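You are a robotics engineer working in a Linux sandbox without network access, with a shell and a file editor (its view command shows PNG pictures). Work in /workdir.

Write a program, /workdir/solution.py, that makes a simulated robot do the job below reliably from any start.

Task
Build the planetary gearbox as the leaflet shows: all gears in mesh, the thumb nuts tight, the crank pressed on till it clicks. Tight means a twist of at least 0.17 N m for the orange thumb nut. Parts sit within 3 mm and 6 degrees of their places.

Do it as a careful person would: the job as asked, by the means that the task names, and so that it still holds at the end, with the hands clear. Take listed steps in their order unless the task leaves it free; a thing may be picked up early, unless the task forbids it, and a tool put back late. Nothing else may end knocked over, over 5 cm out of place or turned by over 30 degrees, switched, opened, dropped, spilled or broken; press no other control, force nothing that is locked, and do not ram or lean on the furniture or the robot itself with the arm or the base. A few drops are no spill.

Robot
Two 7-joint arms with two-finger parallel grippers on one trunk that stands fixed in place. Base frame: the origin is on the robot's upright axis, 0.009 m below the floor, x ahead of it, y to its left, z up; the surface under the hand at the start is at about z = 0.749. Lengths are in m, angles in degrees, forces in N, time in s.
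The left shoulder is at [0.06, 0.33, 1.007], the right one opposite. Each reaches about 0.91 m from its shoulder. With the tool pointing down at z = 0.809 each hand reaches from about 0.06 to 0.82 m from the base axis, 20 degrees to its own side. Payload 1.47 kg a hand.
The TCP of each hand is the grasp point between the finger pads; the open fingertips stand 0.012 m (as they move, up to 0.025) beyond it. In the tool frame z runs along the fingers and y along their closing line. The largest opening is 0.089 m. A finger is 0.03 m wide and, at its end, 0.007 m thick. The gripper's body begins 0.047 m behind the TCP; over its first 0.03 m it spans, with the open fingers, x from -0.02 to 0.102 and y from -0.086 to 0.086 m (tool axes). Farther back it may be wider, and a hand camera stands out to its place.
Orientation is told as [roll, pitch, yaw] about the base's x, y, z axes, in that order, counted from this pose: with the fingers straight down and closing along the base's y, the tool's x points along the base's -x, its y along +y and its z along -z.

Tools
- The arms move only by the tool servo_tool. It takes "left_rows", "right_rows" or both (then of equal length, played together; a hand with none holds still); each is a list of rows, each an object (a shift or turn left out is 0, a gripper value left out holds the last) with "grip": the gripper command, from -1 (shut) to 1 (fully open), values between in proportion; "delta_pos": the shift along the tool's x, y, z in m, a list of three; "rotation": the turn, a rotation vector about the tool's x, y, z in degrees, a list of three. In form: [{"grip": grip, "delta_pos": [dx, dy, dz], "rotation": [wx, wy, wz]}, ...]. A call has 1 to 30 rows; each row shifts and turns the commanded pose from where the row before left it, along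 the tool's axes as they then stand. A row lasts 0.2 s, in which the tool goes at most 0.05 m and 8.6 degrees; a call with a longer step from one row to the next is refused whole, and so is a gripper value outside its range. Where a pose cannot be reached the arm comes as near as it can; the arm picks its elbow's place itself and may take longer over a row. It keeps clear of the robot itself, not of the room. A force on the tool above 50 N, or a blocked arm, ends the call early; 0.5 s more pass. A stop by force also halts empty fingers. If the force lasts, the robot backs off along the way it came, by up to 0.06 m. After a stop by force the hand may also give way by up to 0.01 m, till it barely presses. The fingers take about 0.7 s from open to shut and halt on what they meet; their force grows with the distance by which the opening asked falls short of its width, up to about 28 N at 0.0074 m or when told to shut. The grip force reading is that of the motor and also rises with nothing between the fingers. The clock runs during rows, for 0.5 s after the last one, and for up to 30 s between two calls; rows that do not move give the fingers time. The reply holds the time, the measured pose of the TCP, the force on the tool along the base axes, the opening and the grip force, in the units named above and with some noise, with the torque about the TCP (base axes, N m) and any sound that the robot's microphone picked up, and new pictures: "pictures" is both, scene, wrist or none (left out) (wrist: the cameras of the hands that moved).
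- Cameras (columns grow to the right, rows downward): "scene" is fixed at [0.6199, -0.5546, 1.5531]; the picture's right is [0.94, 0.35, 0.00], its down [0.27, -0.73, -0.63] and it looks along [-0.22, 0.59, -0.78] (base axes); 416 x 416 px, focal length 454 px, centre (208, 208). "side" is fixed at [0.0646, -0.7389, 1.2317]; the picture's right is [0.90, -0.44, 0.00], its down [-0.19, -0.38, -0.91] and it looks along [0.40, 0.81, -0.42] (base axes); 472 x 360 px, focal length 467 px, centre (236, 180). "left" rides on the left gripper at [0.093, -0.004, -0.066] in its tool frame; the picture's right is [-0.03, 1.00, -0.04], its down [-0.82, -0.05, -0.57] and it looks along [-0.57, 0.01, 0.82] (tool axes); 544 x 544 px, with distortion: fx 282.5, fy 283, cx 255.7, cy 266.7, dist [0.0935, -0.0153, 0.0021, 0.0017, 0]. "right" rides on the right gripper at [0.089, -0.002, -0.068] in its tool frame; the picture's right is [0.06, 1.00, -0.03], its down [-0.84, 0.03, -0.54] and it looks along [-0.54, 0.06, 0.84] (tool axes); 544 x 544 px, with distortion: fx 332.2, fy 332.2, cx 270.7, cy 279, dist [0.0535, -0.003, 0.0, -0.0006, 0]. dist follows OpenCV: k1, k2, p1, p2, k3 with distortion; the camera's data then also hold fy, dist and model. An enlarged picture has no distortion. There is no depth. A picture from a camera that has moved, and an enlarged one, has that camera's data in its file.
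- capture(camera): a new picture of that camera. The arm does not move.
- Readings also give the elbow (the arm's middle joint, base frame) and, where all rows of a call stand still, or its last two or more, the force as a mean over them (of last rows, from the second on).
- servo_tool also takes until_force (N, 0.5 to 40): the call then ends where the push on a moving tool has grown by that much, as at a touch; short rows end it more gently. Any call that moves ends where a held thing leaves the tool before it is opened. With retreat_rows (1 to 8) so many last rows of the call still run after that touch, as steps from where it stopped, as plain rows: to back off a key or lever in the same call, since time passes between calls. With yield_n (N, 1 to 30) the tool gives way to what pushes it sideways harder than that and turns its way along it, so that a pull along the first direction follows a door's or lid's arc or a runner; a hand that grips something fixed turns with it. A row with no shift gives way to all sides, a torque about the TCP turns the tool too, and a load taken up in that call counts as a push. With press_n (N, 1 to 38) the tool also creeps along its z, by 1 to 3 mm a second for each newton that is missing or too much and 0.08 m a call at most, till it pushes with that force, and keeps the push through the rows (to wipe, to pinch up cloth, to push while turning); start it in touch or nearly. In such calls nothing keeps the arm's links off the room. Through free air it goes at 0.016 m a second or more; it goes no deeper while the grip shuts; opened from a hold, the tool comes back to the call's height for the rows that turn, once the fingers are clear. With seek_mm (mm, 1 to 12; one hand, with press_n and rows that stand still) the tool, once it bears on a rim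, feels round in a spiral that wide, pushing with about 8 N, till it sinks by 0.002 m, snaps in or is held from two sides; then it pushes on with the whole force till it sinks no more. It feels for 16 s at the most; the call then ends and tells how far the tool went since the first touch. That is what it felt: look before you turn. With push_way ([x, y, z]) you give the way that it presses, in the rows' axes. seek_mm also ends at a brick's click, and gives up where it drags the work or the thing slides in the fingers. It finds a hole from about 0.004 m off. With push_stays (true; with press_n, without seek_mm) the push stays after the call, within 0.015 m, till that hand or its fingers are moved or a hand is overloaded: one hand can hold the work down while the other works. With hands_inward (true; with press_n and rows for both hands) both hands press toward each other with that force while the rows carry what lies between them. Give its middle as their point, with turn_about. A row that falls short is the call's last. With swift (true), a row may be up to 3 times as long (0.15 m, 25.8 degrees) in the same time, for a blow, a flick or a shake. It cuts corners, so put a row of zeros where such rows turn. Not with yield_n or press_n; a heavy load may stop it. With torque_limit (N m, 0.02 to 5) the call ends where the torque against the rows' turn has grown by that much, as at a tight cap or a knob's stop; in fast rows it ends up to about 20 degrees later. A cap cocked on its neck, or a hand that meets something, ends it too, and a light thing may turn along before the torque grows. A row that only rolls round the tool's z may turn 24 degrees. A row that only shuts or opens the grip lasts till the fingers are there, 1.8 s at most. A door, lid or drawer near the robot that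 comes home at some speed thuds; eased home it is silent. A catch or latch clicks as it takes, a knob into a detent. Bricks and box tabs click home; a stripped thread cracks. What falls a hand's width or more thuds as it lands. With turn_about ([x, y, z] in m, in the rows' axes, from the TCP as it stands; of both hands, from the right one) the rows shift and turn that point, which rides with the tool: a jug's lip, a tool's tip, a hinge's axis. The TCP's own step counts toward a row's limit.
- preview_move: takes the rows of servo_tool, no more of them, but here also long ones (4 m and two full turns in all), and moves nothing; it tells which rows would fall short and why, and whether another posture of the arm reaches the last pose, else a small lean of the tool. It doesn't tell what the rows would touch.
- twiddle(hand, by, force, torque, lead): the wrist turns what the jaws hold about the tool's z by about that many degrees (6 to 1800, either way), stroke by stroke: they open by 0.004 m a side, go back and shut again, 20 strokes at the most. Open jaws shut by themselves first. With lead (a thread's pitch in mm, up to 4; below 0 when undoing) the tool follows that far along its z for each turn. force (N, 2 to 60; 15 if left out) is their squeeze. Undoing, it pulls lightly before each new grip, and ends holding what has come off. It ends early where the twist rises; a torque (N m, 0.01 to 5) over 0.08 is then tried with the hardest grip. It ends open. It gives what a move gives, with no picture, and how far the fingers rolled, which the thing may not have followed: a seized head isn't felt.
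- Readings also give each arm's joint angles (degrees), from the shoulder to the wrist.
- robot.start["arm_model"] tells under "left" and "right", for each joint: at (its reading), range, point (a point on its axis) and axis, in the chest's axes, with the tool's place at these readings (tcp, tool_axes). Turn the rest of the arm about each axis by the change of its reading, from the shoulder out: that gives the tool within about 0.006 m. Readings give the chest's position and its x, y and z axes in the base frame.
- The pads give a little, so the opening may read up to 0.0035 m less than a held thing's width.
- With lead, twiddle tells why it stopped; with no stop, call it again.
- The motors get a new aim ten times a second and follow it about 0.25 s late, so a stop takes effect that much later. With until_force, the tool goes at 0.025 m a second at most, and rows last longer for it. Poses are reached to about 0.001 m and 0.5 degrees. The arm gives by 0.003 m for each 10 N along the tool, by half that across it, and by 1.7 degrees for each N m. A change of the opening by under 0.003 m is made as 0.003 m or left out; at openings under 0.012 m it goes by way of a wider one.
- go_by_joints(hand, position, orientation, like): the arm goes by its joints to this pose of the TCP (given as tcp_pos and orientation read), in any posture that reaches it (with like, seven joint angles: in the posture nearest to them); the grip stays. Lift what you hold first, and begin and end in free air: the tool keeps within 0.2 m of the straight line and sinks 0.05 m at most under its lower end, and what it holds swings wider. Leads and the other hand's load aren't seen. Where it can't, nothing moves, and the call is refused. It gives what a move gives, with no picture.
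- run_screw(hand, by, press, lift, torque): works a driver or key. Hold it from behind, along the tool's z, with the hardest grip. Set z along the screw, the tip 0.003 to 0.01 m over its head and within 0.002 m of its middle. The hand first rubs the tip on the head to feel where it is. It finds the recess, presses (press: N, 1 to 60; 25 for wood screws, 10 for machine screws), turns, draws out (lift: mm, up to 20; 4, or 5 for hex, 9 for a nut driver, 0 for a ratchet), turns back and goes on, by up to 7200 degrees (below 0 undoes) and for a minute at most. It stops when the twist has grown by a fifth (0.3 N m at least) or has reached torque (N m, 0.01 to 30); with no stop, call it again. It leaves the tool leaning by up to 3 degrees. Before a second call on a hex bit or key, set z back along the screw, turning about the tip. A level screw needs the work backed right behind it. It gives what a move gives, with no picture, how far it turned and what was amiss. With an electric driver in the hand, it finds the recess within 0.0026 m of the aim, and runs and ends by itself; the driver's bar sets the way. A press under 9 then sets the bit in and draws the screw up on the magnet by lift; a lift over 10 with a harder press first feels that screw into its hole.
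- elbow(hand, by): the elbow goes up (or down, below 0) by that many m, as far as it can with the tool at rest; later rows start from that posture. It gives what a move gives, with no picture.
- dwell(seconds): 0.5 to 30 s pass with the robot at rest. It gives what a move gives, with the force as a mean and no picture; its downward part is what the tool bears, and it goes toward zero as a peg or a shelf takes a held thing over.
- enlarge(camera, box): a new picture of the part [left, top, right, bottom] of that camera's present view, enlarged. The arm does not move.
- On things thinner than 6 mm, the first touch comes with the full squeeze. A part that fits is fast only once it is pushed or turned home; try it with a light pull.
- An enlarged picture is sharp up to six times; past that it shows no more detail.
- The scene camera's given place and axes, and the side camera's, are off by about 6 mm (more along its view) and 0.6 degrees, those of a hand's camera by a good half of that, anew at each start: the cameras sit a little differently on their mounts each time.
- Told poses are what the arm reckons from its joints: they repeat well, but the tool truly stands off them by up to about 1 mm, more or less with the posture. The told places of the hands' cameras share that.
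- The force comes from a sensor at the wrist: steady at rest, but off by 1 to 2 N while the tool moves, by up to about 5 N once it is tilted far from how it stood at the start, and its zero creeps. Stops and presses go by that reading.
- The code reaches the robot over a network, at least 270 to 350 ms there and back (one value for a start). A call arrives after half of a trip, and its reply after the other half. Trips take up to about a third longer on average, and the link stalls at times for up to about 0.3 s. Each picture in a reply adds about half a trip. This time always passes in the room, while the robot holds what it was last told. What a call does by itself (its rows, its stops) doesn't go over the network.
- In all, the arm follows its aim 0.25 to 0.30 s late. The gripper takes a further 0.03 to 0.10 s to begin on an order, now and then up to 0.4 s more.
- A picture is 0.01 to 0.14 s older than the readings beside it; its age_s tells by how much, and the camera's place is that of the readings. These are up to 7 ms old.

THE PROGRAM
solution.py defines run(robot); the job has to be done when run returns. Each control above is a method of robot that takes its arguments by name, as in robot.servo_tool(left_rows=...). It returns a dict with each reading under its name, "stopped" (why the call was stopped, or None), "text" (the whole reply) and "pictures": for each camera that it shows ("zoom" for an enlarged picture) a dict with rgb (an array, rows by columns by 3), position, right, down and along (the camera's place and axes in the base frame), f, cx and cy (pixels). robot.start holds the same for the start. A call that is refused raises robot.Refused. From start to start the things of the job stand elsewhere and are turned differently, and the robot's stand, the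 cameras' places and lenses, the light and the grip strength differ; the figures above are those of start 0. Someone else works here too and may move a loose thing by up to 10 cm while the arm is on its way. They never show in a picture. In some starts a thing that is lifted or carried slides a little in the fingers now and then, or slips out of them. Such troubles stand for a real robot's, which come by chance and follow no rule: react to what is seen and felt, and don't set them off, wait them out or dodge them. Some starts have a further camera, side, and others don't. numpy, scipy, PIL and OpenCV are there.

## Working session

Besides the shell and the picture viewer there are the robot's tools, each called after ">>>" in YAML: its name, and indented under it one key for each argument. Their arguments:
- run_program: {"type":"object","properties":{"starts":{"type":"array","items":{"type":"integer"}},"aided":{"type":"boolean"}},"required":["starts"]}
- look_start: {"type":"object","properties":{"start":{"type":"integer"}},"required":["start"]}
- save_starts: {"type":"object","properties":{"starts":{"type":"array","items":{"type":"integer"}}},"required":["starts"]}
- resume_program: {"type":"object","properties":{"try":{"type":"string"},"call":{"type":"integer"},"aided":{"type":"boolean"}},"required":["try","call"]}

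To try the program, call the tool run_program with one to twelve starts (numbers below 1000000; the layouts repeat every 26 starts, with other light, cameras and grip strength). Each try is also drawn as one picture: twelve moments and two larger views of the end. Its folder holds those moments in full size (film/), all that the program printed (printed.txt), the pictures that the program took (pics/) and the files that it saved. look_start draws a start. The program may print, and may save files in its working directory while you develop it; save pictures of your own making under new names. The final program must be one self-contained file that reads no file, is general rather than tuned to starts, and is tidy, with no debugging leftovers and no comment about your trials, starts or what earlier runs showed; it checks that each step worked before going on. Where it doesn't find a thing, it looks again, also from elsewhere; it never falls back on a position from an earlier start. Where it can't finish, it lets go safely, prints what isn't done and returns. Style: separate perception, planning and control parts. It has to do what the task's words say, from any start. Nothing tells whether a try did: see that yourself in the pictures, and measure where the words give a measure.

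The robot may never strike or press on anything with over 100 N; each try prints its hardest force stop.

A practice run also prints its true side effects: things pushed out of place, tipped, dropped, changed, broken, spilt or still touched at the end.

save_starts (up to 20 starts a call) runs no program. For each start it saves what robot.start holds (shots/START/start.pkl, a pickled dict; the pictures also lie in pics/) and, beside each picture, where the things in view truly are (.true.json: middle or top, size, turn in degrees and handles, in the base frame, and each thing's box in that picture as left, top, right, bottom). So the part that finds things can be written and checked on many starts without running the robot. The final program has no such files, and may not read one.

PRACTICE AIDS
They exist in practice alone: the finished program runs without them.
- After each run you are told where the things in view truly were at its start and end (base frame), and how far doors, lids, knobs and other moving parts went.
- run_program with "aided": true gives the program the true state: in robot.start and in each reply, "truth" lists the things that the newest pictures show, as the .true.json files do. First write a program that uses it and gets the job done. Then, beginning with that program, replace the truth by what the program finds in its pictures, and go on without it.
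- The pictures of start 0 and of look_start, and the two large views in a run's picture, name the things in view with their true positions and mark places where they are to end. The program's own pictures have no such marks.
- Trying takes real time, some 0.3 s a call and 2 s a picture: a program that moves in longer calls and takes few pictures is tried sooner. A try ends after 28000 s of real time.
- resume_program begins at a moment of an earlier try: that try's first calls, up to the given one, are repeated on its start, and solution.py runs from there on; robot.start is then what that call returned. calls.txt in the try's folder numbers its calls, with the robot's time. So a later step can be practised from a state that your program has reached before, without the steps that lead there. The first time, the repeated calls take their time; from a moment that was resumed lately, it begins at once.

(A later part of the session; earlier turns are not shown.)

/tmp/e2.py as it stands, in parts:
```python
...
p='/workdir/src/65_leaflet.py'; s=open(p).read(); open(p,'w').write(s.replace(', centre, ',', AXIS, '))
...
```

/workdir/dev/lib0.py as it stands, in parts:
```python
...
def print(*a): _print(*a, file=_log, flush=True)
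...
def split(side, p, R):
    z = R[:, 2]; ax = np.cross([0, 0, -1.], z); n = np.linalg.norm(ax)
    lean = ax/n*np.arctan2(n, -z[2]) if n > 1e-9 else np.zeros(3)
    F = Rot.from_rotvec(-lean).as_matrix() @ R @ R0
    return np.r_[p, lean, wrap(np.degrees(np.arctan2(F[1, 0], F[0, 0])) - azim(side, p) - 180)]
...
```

>>> run_program:
  starts: [222,223,224,225,226,227,228,229,230,231,232,233]

```text
start 222: the program ran to its end; ended at 1228 s after 679 calls; force stops 0; side effects: none; picture: runs/058_start222/film.png
truly, at the start (base frame, m): gearbox base middle [0.545, -0.031, 0.772], turned -102.0 degrees; red bearing middle [0.439, -0.193, 0.738], turned -83.0 degrees; red bearing middle [0.431, 0.088, 0.738], turned -7.0 degrees; red bearing middle [0.483, 0.137, 0.738], turned -106.0 degrees; red bearing middle [0.343, 0.071, 0.738], turned -103.0 degrees; red bearing middle [0.353, -0.192, 0.738], turned -139.0 degrees; planet carrier middle [0.602, 0.184, 0.744], turned -169.0 degrees; ring gear middle [0.416, 0.242, 0.746], turned -64.0 degrees; planet gear middle [0.596, 0.334, 0.747], turned 29.0 degrees; planet gear middle [0.297, 0.151, 0.747], turned -168.0 degrees; planet gear middle [0.709, -0.205, 0.747], turned 169.0 degrees; sun gear middle [0.577, -0.401, 0.762], turned -2.0 degrees; three-armed bridge middle [0.55, -0.233, 0.739], turned -91.0 degrees; white spacer middle [0.392, -0.125, 0.743], turned 139.0 degrees; white spacer middle [0.53, 0.29, 0.743], turned 80.0 degrees; white spacer middle [0.376, -0.031, 0.743], turned 53.0 degrees
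truly, at the end (base frame, m): gearbox base middle [0.542, -0.031, 0.772], turned -107.0 degrees; red bearing middle [0.533, 0.003, 0.762], turned -80.0 degrees; red bearing middle [0.542, -0.031, 0.798], turned -11.0 degrees; red bearing middle [0.577, -0.041, 0.762], turned -105.0 degrees; red bearing middle [0.542, -0.031, 0.752], turned -111.0 degrees; red bearing middle [0.516, -0.056, 0.762], turned -141.0 degrees; planet carrier middle [0.536, -0.037, 0.759], turned -136.0 degrees; ring gear middle [0.55, -0.034, 0.76], turned -107.0 degrees; planet gear middle [0.534, 0.003, 0.772], turned 11.0 degrees; planet gear middle [0.516, -0.056, 0.772], turned -167.0 degrees; planet gear middle [0.577, -0.041, 0.772], turned 160.0 degrees; sun gear middle [0.542, -0.031, 0.786], turned 1.0 degrees; three-armed bridge middle [0.558, -0.036, 0.795], turned -107.0 degrees; white spacer middle [0.526, 0.038, 0.781], turned 135.0 degrees; white spacer middle [0.49, -0.08, 0.781], turned 75.0 degrees; white spacer middle [0.61, -0.052, 0.781], turned 35.0 degrees
The gearbox is built.

start 223: the program ran to its end; ended at 1294 s after 738 calls; force stops 0; side effects: none; picture: runs/058_start223/film.png
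truly, at the start (base frame, m): gearbox base middle [0.495, -0.021, 0.783], turned -109.0 degrees; red bearing middle [0.324, -0.248, 0.749], turned 16.0 degrees; red bearing middle [0.383, 0.17, 0.749], turned 86.0 degrees; red bearing middle [0.335, 0.194, 0.749], turned -5.0 degrees; red bearing middle [0.626, -0.199, 0.749], turned 84.0 degrees; red bearing middle [0.339, -0.353, 0.749], turned -146.0 degrees; planet carrier middle [0.629, 0.132, 0.754], turned 63.0 degrees; ring gear middle [0.437, 0.275, 0.757], turned -121.0 degrees; planet gear middle [0.667, 0.263, 0.758], turned -65.0 degrees; planet gear middle [0.669, -0.002, 0.758], turned -21.0 degrees; planet gear middle [0.54, 0.271, 0.758], turned 2.0 degrees; sun gear middle [0.635, -0.34, 0.773], turned 82.0 degrees; three-armed bridge middle [0.508, -0.282, 0.75], turned -77.0 degrees; white spacer middle [0.323, 0.03, 0.754], turned -3.0 degrees; white spacer middle [0.6, -0.249, 0.754], turned 9.0 degrees; white spacer middle [0.324, -0.173, 0.754], turned 25.0 degrees
truly, at the end (base frame, m): gearbox base middle [0.491, -0.022, 0.783], turned -113.0 degrees; red bearing middle [0.491, -0.022, 0.808], turned -6.0 degrees; red bearing middle [0.491, -0.023, 0.762], turned 76.0 degrees; red bearing middle [0.485, 0.013, 0.772], turned -7.0 degrees; red bearing middle [0.464, -0.045, 0.772], turned 68.0 degrees; red bearing middle [0.525, -0.035, 0.772], turned -117.0 degrees; planet carrier middle [0.49, -0.013, 0.769], turned 100.0 degrees; ring gear middle [0.499, -0.026, 0.771], turned -113.0 degrees; planet gear middle [0.464, -0.045, 0.783], turned -54.0 degrees; planet gear middle [0.525, -0.035, 0.783], turned -27.0 degrees; planet gear middle [0.486, 0.013, 0.783], turned 5.0 degrees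; sun gear middle [0.491, -0.022, 0.797], turned 89.0 degrees; three-armed bridge middle [0.507, -0.029, 0.805], turned -113.0 degrees; white spacer middle [0.434, -0.065, 0.792], turned -8.0 degrees; white spacer middle [0.483, 0.048, 0.792], turned 5.0 degrees; white spacer middle [0.557, -0.05, 0.792], turned 15.0 degrees
Trying again, because the bearing is not between the fingers as planned.
The gearbox is built.

start 224: the program ran to its end; ended at 1904 s after 926 calls; force stops 0; side effects: none; picture: runs/058_start224/film.png
truly, at the start (base frame, m): gearbox base middle [0.758, 0.135, 0.78], turned -94.0 degrees; red bearing middle [0.64, 0.189, 0.746], turned 122.0 degrees; red bearing middle [0.598, 0.051, 0.746], turned 74.0 degrees; red bearing middle [0.941, 0.118, 0.746], turned -118.0 degrees; red bearing middle [0.605, 0.089, 0.746], turned 74.0 degrees; red bearing middle [0.925, 0.031, 0.746], turned 98.0 degrees; planet carrier middle [0.929, 0.264, 0.752], turned 174.0 degrees; ring gear middle [0.714, 0.387, 0.755], turned -146.0 degrees; planet gear middle [0.653, -0.147, 0.755], turned 17.0 degrees; planet gear middle [0.907, 0.499, 0.755], turned 6.0 degrees; planet gear middle [1.04, 0.418, 0.755], turned -145.0 degrees; sun gear middle [0.64, -0.088, 0.771], turned 120.0 degrees; three-armed bridge middle [0.753, -0.054, 0.747], turned -81.0 degrees; white spacer middle [0.881, 0.43, 0.752], turned -58.0 degrees; white spacer middle [0.588, -0.078, 0.752], turned -80.0 degrees; white spacer middle [0.726, -0.22, 0.752], turned 120.0 degrees
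truly, at the end (base frame, m): gearbox base middle [0.64, 0.18, 0.78], turned -76.0 degrees; red bearing middle [0.628, 0.146, 0.77], turned -172.0 degrees; red bearing middle [0.617, 0.207, 0.77], turned 105.0 degrees; red bearing middle [0.675, 0.186, 0.77], turned -143.0 degrees; red bearing middle [0.64, 0.18, 0.76], turned 68.0 degrees; red bearing middle [0.64, 0.179, 0.806], turned 105.0 degrees; planet carrier middle [0.634, 0.186, 0.767], turned 131.0 degrees; ring gear middle [0.638, 0.172, 0.769], turned 164.0 degrees; planet gear middle [0.617, 0.207, 0.781], turned 18.0 degrees; planet gear middle [0.628, 0.146, 0.781], turned -8.0 degrees; planet gear middle [0.675, 0.186, 0.781], turned -161.0 degrees; sun gear middle [0.64, 0.179, 0.795], turned 105.0 degrees; three-armed bridge middle [0.657, 0.184, 0.803], turned -76.0 degrees; white spacer middle [0.621, 0.111, 0.79], turned 20.0 degrees; white spacer middle [0.591, 0.23, 0.79], turned -81.0 degrees; white spacer middle [0.709, 0.197, 0.79], turned 121.0 degrees
The gearbox is built.

start 225: the program ran to its end; ended at 1377 s after 717 calls; force stops 0; side effects: none; picture: runs/058_start225/film.png
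truly, at the start (base frame, m): gearbox base middle [0.471, 0.074, 0.77], turned -87.0 degrees; red bearing middle [0.471, 0.212, 0.736], turned 104.0 degrees; red bearing middle [0.604, 0.166, 0.736], turned 26.0 degrees; red bearing middle [0.301, -0.03, 0.736], turned 16.0 degrees; red bearing middle [0.412, -0.254, 0.736], turned 134.0 degrees; red bearing middle [0.309, 0.072, 0.736], turned -94.0 degrees; planet carrier middle [0.667, 0.394, 0.741], turned 32.0 degrees; ring gear middle [0.323, 0.393, 0.744], turned 89.0 degrees; planet gear middle [0.359, 0.285, 0.745], turned -49.0 degrees; planet gear middle [0.585, 0.343, 0.745], turned 1.0 degrees; planet gear middle [0.578, 0.238, 0.745], turned -12.0 degrees; sun gear middle [0.702, -0.237, 0.76], turned 1.0 degrees; three-armed bridge middle [0.471, -0.122, 0.737], turned -75.0 degrees; white spacer middle [0.363, -0.183, 0.741], turned -58.0 degrees; white spacer middle [0.319, 0.149, 0.741], turned 132.0 degrees; white spacer middle [0.277, -0.239, 0.741], turned -88.0 degrees
truly, at the end (base frame, m): gearbox base middle [0.469, 0.075, 0.77], turned -90.0 degrees; red bearing middle [0.454, 0.108, 0.759], turned 96.0 degrees; red bearing middle [0.448, 0.046, 0.759], turned 47.0 degrees; red bearing middle [0.469, 0.075, 0.749], turned 9.0 degrees; red bearing middle [0.468, 0.075, 0.795], turned 123.0 degrees; red bearing middle [0.504, 0.071, 0.759], turned -106.0 degrees; planet carrier middle [0.477, 0.074, 0.756], turned -6.0 degrees; ring gear middle [0.464, 0.082, 0.758], turned 29.0 degrees; planet gear middle [0.505, 0.071, 0.77], turned -50.0 degrees; planet gear middle [0.447, 0.046, 0.77], turned 39.0 degrees; planet gear middle [0.454, 0.108, 0.77], turned -20.0 degrees; sun gear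 middle [0.468, 0.075, 0.784], turned 25.0 degrees; three-armed bridge middle [0.486, 0.075, 0.792], turned -90.0 degrees; white spacer middle [0.54, 0.074, 0.779], turned -59.0 degrees; white spacer middle [0.434, 0.137, 0.779], turned 133.0 degrees; white spacer middle [0.432, 0.014, 0.779], turned -93.0 degrees
The gearbox is built.

start 226: the program ran to its end; ended at 1310 s after 723 calls; force stops 0; side effects: none; picture: runs/058_start226/film.png
truly, at the start (base frame, m): gearbox base middle [0.428, 0.048, 0.768], turned -175.0 degrees; red bearing middle [0.6, 0.05, 0.734], turned -109.0 degrees; red bearing middle [0.298, -0.055, 0.734], turned 130.0 degrees; red bearing middle [0.301, 0.014, 0.734], turned 40.0 degrees; red bearing middle [0.376, -0.131, 0.734], turned -41.0 degrees; red bearing middle [0.338, -0.361, 0.734], turned 32.0 degrees; planet carrier middle [0.658, 0.125, 0.739], turned 1.0 degrees; ring gear middle [0.435, 0.245, 0.742], turned -96.0 degrees; planet gear middle [0.677, 0.234, 0.743], turned -113.0 degrees; planet gear middle [0.297, 0.333, 0.743], turned -124.0 degrees; planet gear middle [0.653, -0.204, 0.743], turned 49.0 degrees; sun gear middle [0.677, -0.105, 0.758], turned 103.0 degrees; three-armed bridge middle [0.534, -0.142, 0.735], turned -120.0 degrees; white spacer middle [0.511, -0.323, 0.739], turned 13.0 degrees; white spacer middle [0.33, -0.307, 0.739], turned -159.0 degrees; white spacer middle [0.348, -0.108, 0.739], turned -23.0 degrees
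truly, at the end (base frame, m): gearbox base middle [0.425, 0.049, 0.768], turned -179.0 degrees; red bearing middle [0.456, 0.066, 0.757], turned -115.0 degrees; red bearing middle [0.424, 0.012, 0.757], turned 121.0 degrees; red bearing middle [0.425, 0.048, 0.748], turned 33.0 degrees; red bearing middle [0.394, 0.067, 0.757], turned -40.0 degrees; red bearing middle [0.424, 0.048, 0.794], turned 42.0 degrees; planet carrier middle [0.433, 0.053, 0.754], turned 29.0 degrees; ring gear middle [0.432, 0.053, 0.756], turned -59.0 degrees; planet gear middle [0.456, 0.066, 0.768], turned -112.0 degrees; planet gear middle [0.424, 0.013, 0.768], turned -141.0 degrees; planet gear middle [0.394, 0.068, 0.768], turned 36.0 degrees; sun gear middle [0.424, 0.049, 0.782], turned -26.0 degrees; three-armed bridge middle [0.424, 0.031, 0.791], turned -179.0 degrees; white spacer middle [0.486, 0.085, 0.777], turned 1.0 degrees; white spacer middle [0.425, -0.022, 0.777], turned -166.0 degrees; white spacer middle [0.363, 0.084, 0.777], turned -22.0 degrees
Trying again, because the bearing has left the fingers.
The gearbox is built.

start 227: the program ran to its end; ended at 1274 s after 706 calls; force stops 0; side effects: none; picture: runs/058_start227/film.png
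truly, at the start (base frame, m): gearbox base middle [0.503, 0.02, 0.779], turned 174.0 degrees; red bearing middle [0.485, 0.23, 0.745], turned -91.0 degrees; red bearing middle [0.292, -0.01, 0.745], turned -145.0 degrees; red bearing middle [0.385, -0.138, 0.745], turned 71.0 degrees; red bearing middle [0.341, -0.111, 0.745], turned 124.0 degrees; red bearing middle [0.606, -0.243, 0.745], turned -141.0 degrees; planet carrier middle [0.595, 0.165, 0.751], turned -91.0 degrees; ring gear middle [0.376, 0.291, 0.753], turned 101.0 degrees; planet gear middle [0.488, 0.326, 0.754], turned -98.0 degrees; planet gear middle [0.578, 0.259, 0.754], turned -72.0 degrees; planet gear middle [0.714, 0.355, 0.754], turned 78.0 degrees; sun gear middle [0.59, -0.157, 0.769], turned -83.0 degrees; three-armed bridge middle [0.493, -0.171, 0.746], turned -74.0 degrees; white spacer middle [0.507, -0.35, 0.75], turned -12.0 degrees; white spacer middle [0.324, 0.082, 0.75], turned 10.0 degrees; white spacer middle [0.627, 0.023, 0.75], turned 62.0 degrees
truly, at the end (base frame, m): gearbox base middle [0.502, 0.02, 0.779], turned 172.0 degrees; red bearing middle [0.502, 0.02, 0.759], turned -101.0 degrees; red bearing middle [0.536, 0.031, 0.769], turned -152.0 degrees; red bearing middle [0.475, 0.043, 0.769], turned 34.0 degrees; red bearing middle [0.495, -0.016, 0.769], turned 111.0 degrees; red bearing middle [0.502, 0.02, 0.805], turned -143.0 degrees; planet carrier middle [0.501, 0.011, 0.765], turned -101.0 degrees; ring gear middle [0.496, 0.025, 0.767], turned 52.0 degrees; planet gear middle [0.536, 0.032, 0.779], turned -92.0 degrees; planet gear middle [0.475, 0.043, 0.779], turned -64.0 degrees; planet gear middle [0.495, -0.015, 0.779], turned 88.0 degrees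; sun gear middle [0.502, 0.019, 0.793], turned -93.0 degrees; three-armed bridge middle [0.518, 0.026, 0.802], turned -68.0 degrees; white spacer middle [0.493, -0.05, 0.788], turned -19.0 degrees; white spacer middle [0.446, 0.063, 0.788], turned 0.0 degrees; white spacer middle [0.567, 0.047, 0.788], turned 67.0 degrees
Trying again, because the planet gear is not between the fingers as planned.
Trying again, because the spacer has left the fingers.
The gearbox is built.

start 228: the program ran to its end; ended at 1319 s after 735 calls; force stops 0; side effects: none; picture: runs/058_start228/film.png
truly, at the start (base frame, m): gearbox base middle [0.573, 0.044, 0.771], turned -98.0 degrees; red bearing middle [0.612, 0.367, 0.737], turned -25.0 degrees; red bearing middle [0.481, 0.104, 0.737], turned -105.0 degrees; red bearing middle [0.731, -0.071, 0.737], turned 133.0 degrees; red bearing middle [0.369, -0.135, 0.737], turned -146.0 degrees; red bearing middle [0.342, -0.049, 0.737], turned 114.0 degrees; planet carrier middle [0.77, 0.14, 0.743], turned -134.0 degrees; ring gear middle [0.509, 0.242, 0.746], turned -14.0 degrees; planet gear middle [0.753, 0.282, 0.746], turned -108.0 degrees; planet gear middle [0.881, 0.232, 0.746], turned -133.0 degrees; planet gear middle [0.677, 0.321, 0.746], turned -113.0 degrees; sun gear middle [0.535, -0.361, 0.762], turned -30.0 degrees; three-armed bridge middle [0.493, -0.158, 0.739], turned -113.0 degrees; white spacer middle [0.394, -0.228, 0.743], turned 78.0 degrees; white spacer middle [0.292, -0.198, 0.743], turned 65.0 degrees; white spacer middle [0.37, -0.094, 0.743], turned 25.0 degrees
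truly, at the end (base frame, m): gearbox base middle [0.571, 0.044, 0.771], turned -99.0 degrees; red bearing middle [0.571, 0.044, 0.751], turned -31.0 degrees; red bearing middle [0.607, 0.037, 0.761], turned -93.0 degrees; red bearing middle [0.571, 0.044, 0.797], turned 133.0 degrees; red bearing middle [0.548, 0.016, 0.761], turned -178.0 degrees; red bearing middle [0.559, 0.078, 0.761], turned 107.0 degrees; planet carrier middle [0.565, 0.037, 0.758], turned -131.0 degrees; ring gear middle [0.568, 0.052, 0.76], turned 21.0 degrees; planet gear middle [0.548, 0.017, 0.772], turned -96.0 degrees; planet gear middle [0.606, 0.037, 0.772], turned -127.0 degrees; planet gear middle [0.559, 0.078, 0.772], turned -127.0 degrees; sun gear middle [0.571, 0.044, 0.786], turned -29.0 degrees; three-armed bridge middle [0.589, 0.042, 0.794], turned -99.0 degrees; white spacer middle [0.546, 0.11, 0.781], turned 125.0 degrees; white spacer middle [0.641, 0.033, 0.781], turned 66.0 degrees; white spacer middle [0.526, -0.01, 0.781], turned 19.0 degrees
The gearbox is built.

start 229: the program ran to its end; ended at 1453 s after 793 calls; force stops 0; side effects: none; picture: runs/058_start229/film.png
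truly, at the start (base frame, m): gearbox base middle [0.644, 0.195, 0.781], turned -97.0 degrees; red bearing middle [0.656, 0.387, 0.747], turned -10.0 degrees; red bearing middle [0.556, 0.349, 0.747], turned 125.0 degrees; red bearing middle [0.496, 0.115, 0.747], turned 59.0 degrees; red bearing middle [0.423, -0.008, 0.747], turned -24.0 degrees; red bearing middle [0.487, -0.181, 0.747], turned 174.0 degrees; planet carrier middle [0.746, 0.322, 0.752], turned -55.0 degrees; ring gear middle [0.545, 0.449, 0.755], turned 82.0 degrees; planet gear middle [0.669, -0.224, 0.756], turned -121.0 degrees; planet gear middle [0.792, 0.186, 0.756], turned 154.0 degrees; planet gear middle [0.72, 0.0, 0.756], turned -143.0 degrees; sun gear middle [0.758, 0.089, 0.771], turned -159.0 degrees; three-armed bridge middle [0.558, 0.01, 0.748], turned -105.0 degrees; white spacer middle [0.681, 0.459, 0.752], turned 51.0 degrees; white spacer middle [0.474, 0.196, 0.752], turned -22.0 degrees; white spacer middle [0.771, 0.495, 0.752], turned -107.0 degrees
truly, at the end (base frame, m): gearbox base middle [0.64, 0.202, 0.781], turned -115.0 degrees; red bearing middle [0.64, 0.202, 0.76], turned -28.0 degrees; red bearing middle [0.611, 0.182, 0.77], turned 93.0 degrees; red bearing middle [0.673, 0.187, 0.77], turned 79.0 degrees; red bearing middle [0.64, 0.203, 0.806], turned 149.0 degrees; planet carrier middle [0.648, 0.199, 0.767], turned -25.0 degrees; ring gear middle [0.64, 0.211, 0.769], turned 5.0 degrees; planet gear middle [0.673, 0.187, 0.781], turned -142.0 degrees; planet gear middle [0.637, 0.238, 0.781], turned 125.0 degrees; planet gear middle [0.611, 0.182, 0.781], turned -173.0 degrees; sun gear middle [0.64, 0.202, 0.795], turned -161.0 degrees; three-armed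 bridge middle [0.656, 0.195, 0.803], turned -115.0 degrees; white spacer middle [0.634, 0.273, 0.79], turned 30.0 degrees; white spacer middle [0.582, 0.162, 0.79], turned -39.0 degrees; white spacer middle [0.705, 0.172, 0.79], turned -120.0 degrees; orange thumb nut middle [0.582, 0.162, 0.814], turned -166.0 degrees
Trying again, because the bearing has left the fingers.
Trying again, because the planet gear has left the fingers.
The gearbox is built.

start 230: the program ran to its end; ended at 1328 s after 708 calls; force stops 0; side effects: none; picture: runs/058_start230/film.png
truly, at the start (base frame, m): gearbox base middle [0.551, 0.061, 0.778], turned -99.0 degrees; red bearing middle [0.384, 0.107, 0.744], turned 170.0 degrees; red bearing middle [0.445, 0.351, 0.744], turned -137.0 degrees; red bearing middle [0.469, -0.081, 0.744], turned 165.0 degrees; red bearing middle [0.358, -0.346, 0.744], turned -137.0 degrees; red bearing middle [0.372, 0.045, 0.744], turned 84.0 degrees; planet carrier middle [0.6, 0.208, 0.75], turned -97.0 degrees; ring gear middle [0.475, 0.242, 0.752], turned -79.0 degrees; planet gear middle [0.601, 0.299, 0.753], turned -103.0 degrees; planet gear middle [0.664, -0.069, 0.753], turned -87.0 degrees; planet gear middle [0.662, 0.305, 0.753], turned -143.0 degrees; sun gear middle [0.713, -0.148, 0.768], turned 10.0 degrees; three-armed bridge middle [0.584, -0.208, 0.745], turned -101.0 degrees; white spacer middle [0.334, 0.174, 0.749], turned 37.0 degrees; white spacer middle [0.597, 0.372, 0.749], turned 44.0 degrees; white spacer middle [0.397, -0.089, 0.749], turned -107.0 degrees
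truly, at the end (base frame, m): gearbox base middle [0.553, 0.059, 0.778], turned -104.0 degrees; red bearing middle [0.588, 0.049, 0.768], turned 167.0 degrees; red bearing middle [0.545, 0.094, 0.768], turned -139.0 degrees; red bearing middle [0.554, 0.059, 0.758], turned 154.0 degrees; red bearing middle [0.553, 0.059, 0.804], turned -144.0 degrees; red bearing middle [0.528, 0.034, 0.768], turned 66.0 degrees; planet carrier middle [0.547, 0.053, 0.765], turned -136.0 degrees; ring gear middle [0.561, 0.057, 0.766], turned -104.0 degrees; planet gear middle [0.527, 0.034, 0.778], turned -129.0 degrees; planet gear middle [0.545, 0.094, 0.778], turned -98.0 degrees; planet gear middle [0.588, 0.049, 0.778], turned -158.0 degrees; sun gear middle [0.553, 0.059, 0.792], turned 21.0 degrees; three-armed bridge middle [0.57, 0.055, 0.801], turned -105.0 degrees; white spacer middle [0.504, 0.008, 0.787], turned 37.0 degrees; white spacer middle [0.622, 0.041, 0.787], turned 31.0 degrees; white spacer middle [0.534, 0.127, 0.787], turned -107.0 degrees
Trying again, because the planet gear has left the fingers.
Trying again, because the planet gear is not between the fingers as planned.
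The gearbox is built.

start 231: the program ran to its end; ended at 1434 s after 779 calls; force stops 0; side effects: none; picture: runs/058_start231/film.png
truly, at the start (base frame, m): gearbox base middle [0.55, 0.148, 0.779], turned -105.0 degrees; red bearing middle [0.509, 0.026, 0.745], turned -27.0 degrees; red bearing middle [0.402, 0.139, 0.745], turned 33.0 degrees; red bearing middle [0.413, -0.007, 0.745], turned 164.0 degrees; red bearing middle [0.68, -0.078, 0.745], turned -138.0 degrees; red bearing middle [0.396, 0.243, 0.745], turned 39.0 degrees; planet carrier middle [0.641, 0.35, 0.751], turned -162.0 degrees; ring gear middle [0.503, 0.388, 0.753], turned -67.0 degrees; planet gear middle [0.679, -0.16, 0.754], turned -98.0 degrees; planet gear middle [0.464, 0.037, 0.754], turned -123.0 degrees; planet gear middle [0.631, 0.459, 0.754], turned 156.0 degrees; sun gear middle [0.775, -0.083, 0.769], turned -76.0 degrees; three-armed bridge middle [0.545, -0.07, 0.746], turned -85.0 degrees; white spacer middle [0.74, -0.176, 0.75], turned -16.0 degrees; white spacer middle [0.448, 0.485, 0.75], turned -35.0 degrees; white spacer middle [0.676, 0.261, 0.75], turned 93.0 degrees
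truly, at the end (base frame, m): gearbox base middle [0.549, 0.15, 0.779], turned -110.0 degrees; red bearing middle [0.521, 0.127, 0.769], turned 42.0 degrees; red bearing middle [0.583, 0.138, 0.769], turned 16.0 degrees; red bearing middle [0.549, 0.15, 0.759], turned 157.0 degrees; red bearing middle [0.548, 0.15, 0.805], turned -140.0 degrees; red bearing middle [0.542, 0.186, 0.769], turned 40.0 degrees; planet carrier middle [0.542, 0.144, 0.766], turned -140.0 degrees; ring gear middle [0.557, 0.147, 0.767], turned -110.0 degrees; planet gear middle [0.582, 0.138, 0.779], turned -110.0 degrees; planet gear middle [0.521, 0.127, 0.779], turned -140.0 degrees; planet gear middle [0.542, 0.185, 0.779], turned 158.0 degrees; sun gear middle [0.548, 0.15, 0.793], turned -63.0 degrees; three-armed bridge middle [0.565, 0.144, 0.802], turned -110.0 degrees; white spacer middle [0.615, 0.126, 0.788], turned -39.0 degrees; white spacer middle [0.536, 0.221, 0.788], turned -35.0 degrees; white spacer middle [0.494, 0.105, 0.788], turned 75.0 degrees
Trying again, because the planet carrier has left the fingers.
Trying again, because the bearing has left the fingers.
Trying again, because the sun gear is not between the fingers as planned.
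The gearbox is built.

start 232: the program ran to its end; ended at 1291 s after 700 calls; force stops 0; side effects: none; picture: runs/058_start232/film.png
truly, at the start (base frame, m): gearbox base middle [0.5, 0.051, 0.768], turned -92.0 degrees; red bearing middle [0.365, -0.004, 0.734], turned 90.0 degrees; red bearing middle [0.619, -0.093, 0.734], turned 26.0 degrees; red bearing middle [0.268, -0.301, 0.734], turned 60.0 degrees; red bearing middle [0.335, 0.109, 0.734], turned 110.0 degrees; red bearing middle [0.32, -0.324, 0.734], turned 73.0 degrees; planet carrier middle [0.625, 0.231, 0.739], turned -111.0 degrees; ring gear middle [0.382, 0.287, 0.742], turned -136.0 degrees; planet gear middle [0.65, 0.04, 0.743], turned -174.0 degrees; planet gear middle [0.582, 0.328, 0.743], turned -29.0 degrees; planet gear middle [0.692, 0.355, 0.743], turned 9.0 degrees; sun gear middle [0.533, -0.337, 0.758], turned -61.0 degrees; three-armed bridge middle [0.462, -0.206, 0.735], turned -90.0 degrees; white spacer middle [0.337, -0.059, 0.739], turned 18.0 degrees; white spacer middle [0.587, -0.152, 0.739], turned -149.0 degrees; white spacer middle [0.343, 0.07, 0.739], turned 82.0 degrees
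truly, at the end (base frame, m): gearbox base middle [0.496, 0.051, 0.768], turned -97.0 degrees; red bearing middle [0.532, 0.048, 0.757], turned 54.0 degrees; red bearing middle [0.48, 0.083, 0.757], turned 11.0 degrees; red bearing middle [0.496, 0.051, 0.793], turned 48.0 degrees; red bearing middle [0.496, 0.051, 0.747], turned 107.0 degrees; red bearing middle [0.476, 0.021, 0.757], turned 135.0 degrees; planet carrier middle [0.491, 0.043, 0.754], turned -124.0 degrees; ring gear middle [0.505, 0.05, 0.756], turned -97.0 degrees; planet gear middle [0.476, 0.021, 0.768], turned 134.0 degrees; planet gear middle [0.48, 0.083, 0.768], turned -45.0 degrees; planet gear middle [0.532, 0.048, 0.768], turned 16.0 degrees; sun gear middle [0.496, 0.051, 0.782], turned -68.0 degrees; three-armed bridge middle [0.513, 0.049, 0.79], turned -97.0 degrees; white spacer middle [0.454, -0.006, 0.777], turned 11.0 degrees; white spacer middle [0.468, 0.116, 0.777], turned -157.0 degrees; white spacer middle [0.567, 0.043, 0.777], turned 73.0 degrees
The gearbox is built.

start 233: the program ran to its end; ended at 1297 s after 720 calls; force stops 0; side effects: none; picture: runs/058_start233/film.png
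truly, at the start (base frame, m): gearbox base middle [0.554, -0.041, 0.767], turned -92.0 degrees; red bearing middle [0.33, 0.046, 0.733], turned -69.0 degrees; red bearing middle [0.482, 0.084, 0.733], turned -103.0 degrees; red bearing middle [0.408, -0.084, 0.733], turned 156.0 degrees; red bearing middle [0.412, -0.382, 0.733], turned -84.0 degrees; red bearing middle [0.723, -0.056, 0.733], turned 24.0 degrees; planet carrier middle [0.616, 0.118, 0.739], turned -54.0 degrees; ring gear middle [0.461, 0.169, 0.742], turned -87.0 degrees; planet gear middle [0.615, 0.294, 0.742], turned 123.0 degrees; planet gear middle [0.435, 0.051, 0.742], turned 0.0 degrees; planet gear middle [0.494, -0.419, 0.742], turned -80.0 degrees; sun gear middle [0.724, -0.003, 0.758], turned 151.0 degrees; three-armed bridge middle [0.564, -0.275, 0.735], turned -88.0 degrees; white spacer middle [0.366, -0.09, 0.739], turned -135.0 degrees; white spacer middle [0.408, -0.228, 0.739], turned 120.0 degrees; white spacer middle [0.375, -0.331, 0.739], turned 139.0 degrees
truly, at the end (base frame, m): gearbox base middle [0.553, -0.04, 0.767], turned -94.0 degrees; red bearing middle [0.553, -0.041, 0.747], turned -74.0 degrees; red bearing middle [0.59, -0.041, 0.757], turned 169.0 degrees; red bearing middle [0.535, -0.071, 0.757], turned -169.0 degrees; red bearing middle [0.536, -0.009, 0.758], turned -80.0 degrees; red bearing middle [0.553, -0.04, 0.793], turned 24.0 degrees; planet carrier middle [0.562, -0.04, 0.754], turned -1.0 degrees; ring gear middle [0.561, -0.041, 0.756], turned -94.0 degrees; planet gear middle [0.536, -0.009, 0.768], turned 114.0 degrees; planet gear middle [0.535, -0.071, 0.768], turned -7.0 degrees; planet gear middle [0.589, -0.041, 0.768], turned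 -68.0 degrees; sun gear middle [0.553, -0.04, 0.782], turned 140.0 degrees; three-armed bridge middle [0.571, -0.041, 0.79], turned -94.0 degrees; white spacer middle [0.523, 0.023, 0.777], turned -146.0 degrees; white spacer middle [0.513, -0.099, 0.777], turned 113.0 degrees; white spacer middle [0.624, -0.045, 0.777], turned 139.0 degrees
The gearbox is built.
```

```bash
cd /workdir && cmp solution.py final_058.py && echo same && ls -d runs/058* && ls runs/058_start222* && ls runs/058_start222*/film | tail -5 && ls runs/058_start222*/pics | tail -6
```

```text
same
runs/058_start222
runs/058_start223
runs/058_start224
runs/058_start225
runs/058_start226
runs/058_start227
runs/058_start228
runs/058_start229
runs/058_start230
runs/058_start231
runs/058_start232
runs/058_start233
calls.txt
film
film.png
pics
printed.txt
solution.py
07_620s.png
08_730s.png
09_856s.png
10_1057s.png
11_1228s.png
724_zoom.json
724_zoom.png
736_zoom.json
736_zoom.png
738_zoom.json
738_zoom.png
```

```bash
cd /workdir && wc -l solution.py && grep -n -i -E "open\(|pickle|imwrite|truth|debug|start [0-9]+|TODO" solution.py | head -20; for d in runs/058*; do [ -d $d ] && echo "$d: $(tail -n 1 $d/printed.txt)"; done
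```

```text
2327 solution.py
1734:        def is_in_the_open(patch):
runs/058_start222: The gearbox is built.
runs/058_start223: The gearbox is built.
runs/058_start224: The gearbox is built.
runs/058_start225: The gearbox is built.
runs/058_start226: The gearbox is built.
runs/058_start227: The gearbox is built.
runs/058_start228: The gearbox is built.
runs/058_start229: The gearbox is built.
runs/058_start230: The gearbox is built.
runs/058_start231: The gearbox is built.
runs/058_start232: The gearbox is built.
runs/058_start233: The gearbox is built.
```

```bash
cd /workdir && mkdir -p v && python3 -c "
from PIL import Image, ImageDraw
import glob
ds=sorted(glob.glob('runs/058_start*'))
W=400
M=Image.new('RGB',(4*W,3*W))
for i,d in enumerate(ds):
    ps=sorted(glob.glob(d+'/pics/*.png'),key=lambda p:int(p.split('/')[-1].split('_')[0]))
    im=Image.open(ps[-1]).convert('RGB').resize((W,W))
    ImageDraw.Draw(im).text((5,5),d[-3:]+' '+ps[-1].split('/')[-1],fill=(255,0,0))
    M.paste(im,((i%4)*W,(i//4)*W))
M.save('v/end058.png')
"; for d in runs/058*; do cmp $d/solution.py solution.py; done; cat runs/058_start229/printed.txt
```

```text
Trying again, because the bearing has left the fingers.
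Trying again, because the planet gear has left the fingers.
The gearbox is built.
```

View /workdir/v/end058.png

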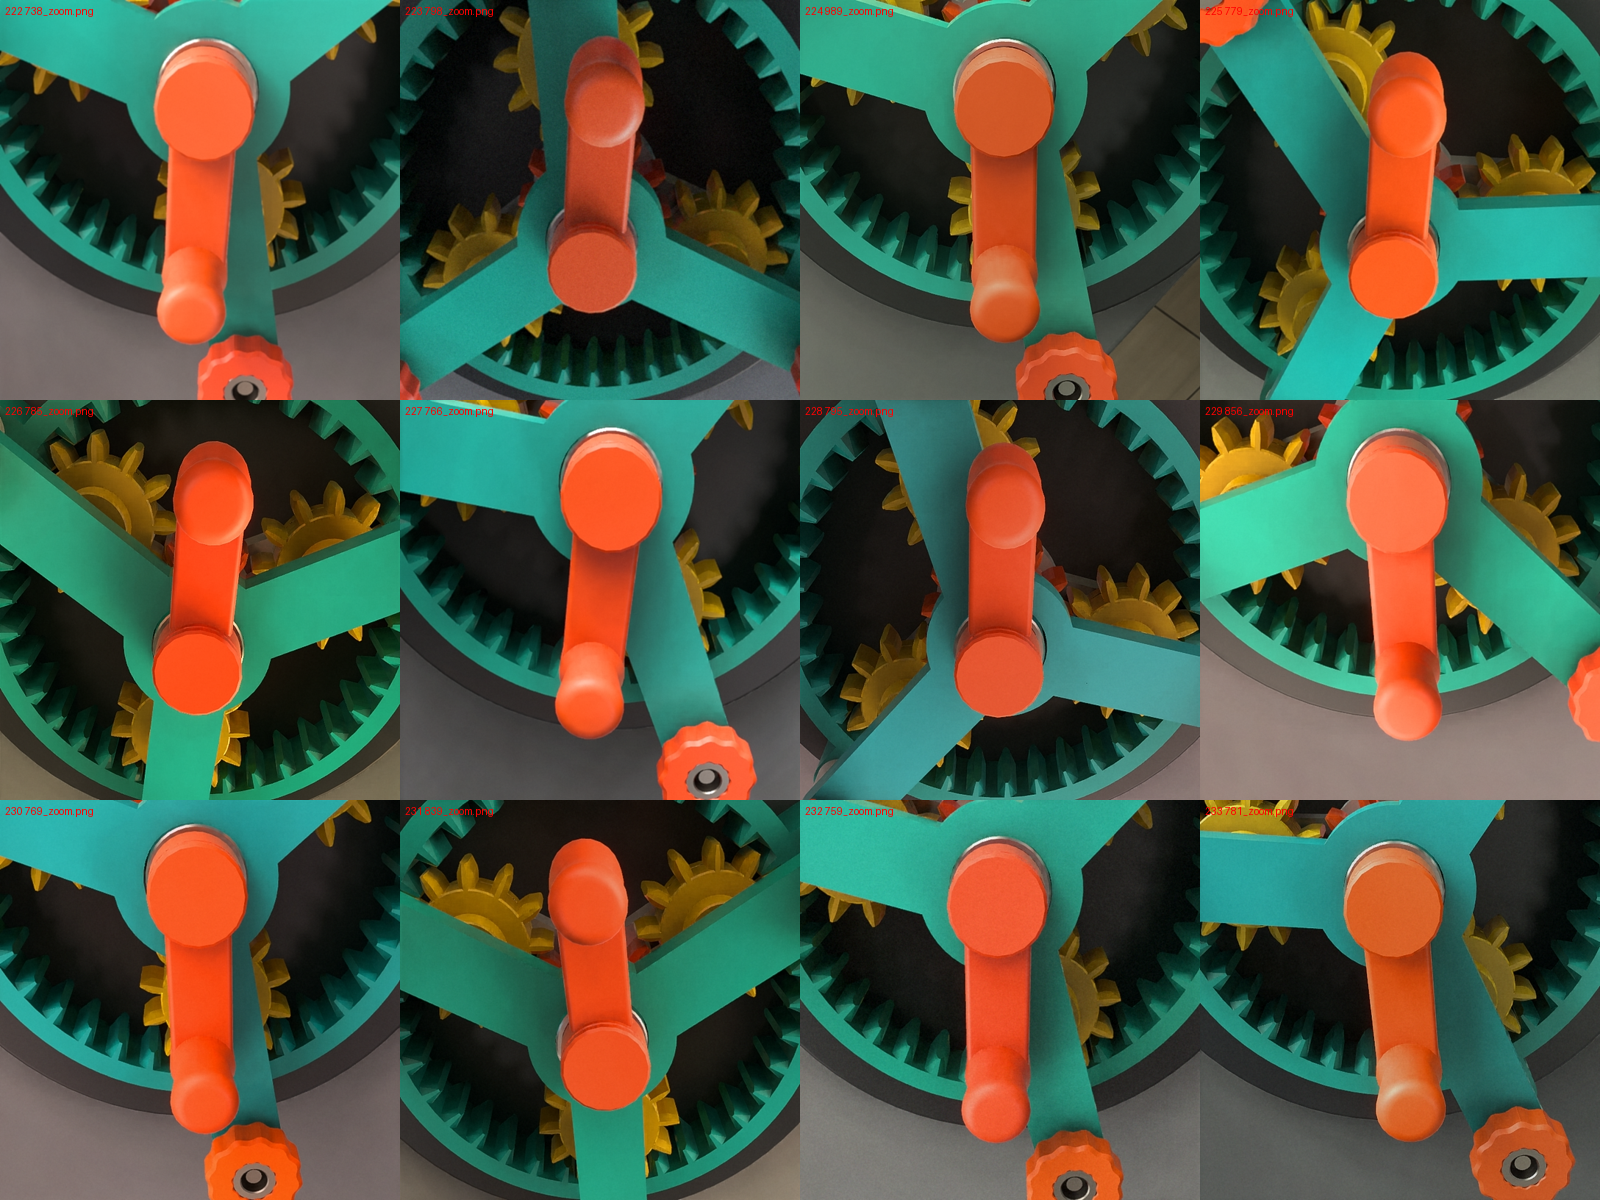

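```bash
cd /workdir && ls runs/058_start229/film; ls runs/058_start229/pics/*.png | wc -l; python3 -c "
from PIL import Image, ImageDraw
import glob
ps=sorted(glob.glob('runs/058_start229/pics/*.png'),key=lambda p:int(p.split('/')[-1].split('_')[0]))
print([p.split('/')[-1] for p in ps])
ps=ps[:120]
W=160
M=Image.new('RGB',(12*W,10*W))
for i,p in enumerate(ps):
    im=Image.open(p).convert('RGB').resize((W,W))
    ImageDraw.Draw(im).text((3,3),p.split('/')[-1][:-4],fill=(255,0,0))
    M.paste(im,((i%12)*W,(i//12)*W))
M.save('v/seq229.png')
"
```

```text
00_0s.png
01_50s.png
02_86s.png
03_144s.png
04_229s.png
05_358s.png
06_494s.png
07_683s.png
08_844s.png
09_1040s.png
10_1218s.png
11_1453s.png
265
['000_scene.png', '000_left.png', '000_right.png', '000_side.png', '001_left.png', '002_right.png', '009_left.png', '010_zoom.png', '013_left.png', '014_zoom.png', '015_zoom.png', '016_zoom.png', '017_zoom.png', '019_zoom.png', '020_zoom.png', '021_zoom.png', '023_left.png', '025_zoom.png', '027_left.png', '028_zoom.png', '029_zoom.png', '030_zoom.png', '032_zoom.png', '033_zoom.png', '034_zoom.png', '037_left.png', '038_zoom.png', '040_left.png', '041_zoom.png', '042_zoom.png', '044_zoom.png', '045_zoom.png', '046_zoom.png', '047_zoom.png', '048_zoom.png', '049_zoom.png', '051_zoom.png', '052_zoom.png', '053_zoom.png', '054_zoom.png', '055_zoom.png', '056_zoom.png', '059_left.png', '060_zoom.png', '062_left.png', '063_zoom.png', '065_zoom.png', '069_right.png', '070_zoom.png', '072_right.png', '073_zoom.png', '074_zoom.png', '076_zoom.png', '077_zoom.png', '078_zoom.png', '080_right.png', '082_zoom.png', '084_right.png', '085_zoom.png', '086_zoom.png', '089_right.png', '090_zoom.png', '092_right.png', '093_zoom.png', '096_right.png', '097_zoom.png', '100_right.png', '101_zoom.png',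 '108_right.png', '109_zoom.png', '112_right.png', '113_zoom.png', '115_right.png', '116_zoom.png', '119_right.png', '120_zoom.png', '122_right.png', '123_zoom.png', '126_right.png', '127_zoom.png', '129_right.png', '130_zoom.png', '139_right.png', '140_zoom.png', '145_left.png', '146_zoom.png', '149_left.png', '150_zoom.png', '152_left.png', '153_zoom.png', '155_left.png', '156_zoom.png', '159_left.png', '160_zoom.png', '162_left.png', '163_zoom.png', '169_left.png', '170_zoom.png', '173_left.png', '174_zoom.png', '176_zoom.png', '182_zoom.png', '184_zoom.png', '185_zoom.png', '186_zoom.png', '209_zoom.png', '211_zoom.png', '214_zoom.png', '219_zoom.png', '221_zoom.png', '222_zoom.png', '223_zoom.png', '229_zoom.png', '231_zoom.png', '234_zoom.png', '239_zoom.png', '242_zoom.png', '243_zoom.png', '244_zoom.png', '247_zoom.png', '249_zoom.png', '251_zoom.png', '256_zoom.png', '259_zoom.png', '260_zoom.png', '261_zoom.png', '279_zoom.png', '281_zoom.png', '283_zoom.png', '289_zoom.png', '291_zoom.png', '292_zoom.png', '293_zoom.png', '309_zoom.png', '311_zoom.png', '313_zoom.png', '318_zoom.png', '321_zoom.png', '322_zoom.png', '323_zoom.png', '341_zoom.png', '343_zoom.png', '345_zoom.png', '350_zoom.png', '352_zoom.png', '353_zoom.png', '359_zoom.png', '361_zoom.png', '363_zoom.png', '369_zoom.png', '374_zoom.png', '379_zoom.png', '381_zoom.png', '383_zoom.png', '384_zoom.png', '391_zoom.png', '397_zoom.png', '401_zoom.png', '403_zoom.png', '407_zoom.png', '412_zoom.png', '419_zoom.png', '424_zoom.png', '426_zoom.png', '427_zoom.png', '428_zoom.png', '434_zoom.png', '436_zoom.png', '440_zoom.png', '445_zoom.png', '452_zoom.png', '457_zoom.png', '460_zoom.png', '461_zoom.png', '462_zoom.png', '464_zoom.png', '466_zoom.png', '468_zoom.png', '474_zoom.png', '476_zoom.png',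 '477_zoom.png', '478_zoom.png', '484_zoom.png', '486_zoom.png', '488_zoom.png', '493_zoom.png', '499_zoom.png', '504_zoom.png', '506_zoom.png', '507_zoom.png', '508_zoom.png', '512_zoom.png', '514_zoom.png', '516_zoom.png', '522_zoom.png', '524_zoom.png', '525_zoom.png', '526_zoom.png', '531_zoom.png', '533_zoom.png', '535_zoom.png', '540_zoom.png', '542_zoom.png', '543_zoom.png', '544_zoom.png', '551_zoom.png', '553_zoom.png', '555_zoom.png', '560_zoom.png', '565_zoom.png', '571_zoom.png', '573_zoom.png', '574_zoom.png', '575_zoom.png', '580_zoom.png', '582_zoom.png', '584_zoom.png', '589_zoom.png', '591_zoom.png', '592_zoom.png', '596_zoom.png', '599_zoom.png', '601_zoom.png', '606_zoom.png', '608_zoom.png', '609_zoom.png', '610_zoom.png', '633_zoom.png', '636_zoom.png', '638_zoom.png', '643_zoom.png', '645_zoom.png', '646_zoom.png', '647_zoom.png', '687_zoom.png', '689_zoom.png', '690_zoom.png', '692_zoom.png', '697_zoom.png', '699_zoom.png', '700_zoom.png', '701_zoom.png', '737_zoom.png', '739_zoom.png', '740_zoom.png', '742_zoom.png', '748_zoom.png', '750_zoom.png', '751_zoom.png', '752_zoom.png', '757_zoom.png', '799_zoom.png', '801_zoom.png', '802_zoom.png', '805_zoom.png', '811_zoom.png', '820_zoom.png', '825_zoom.png', '831_zoom.png', '836_zoom.png', '838_zoom.png', '839_zoom.png', '840_zoom.png', '854_zoom.png', '856_zoom.png']
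```

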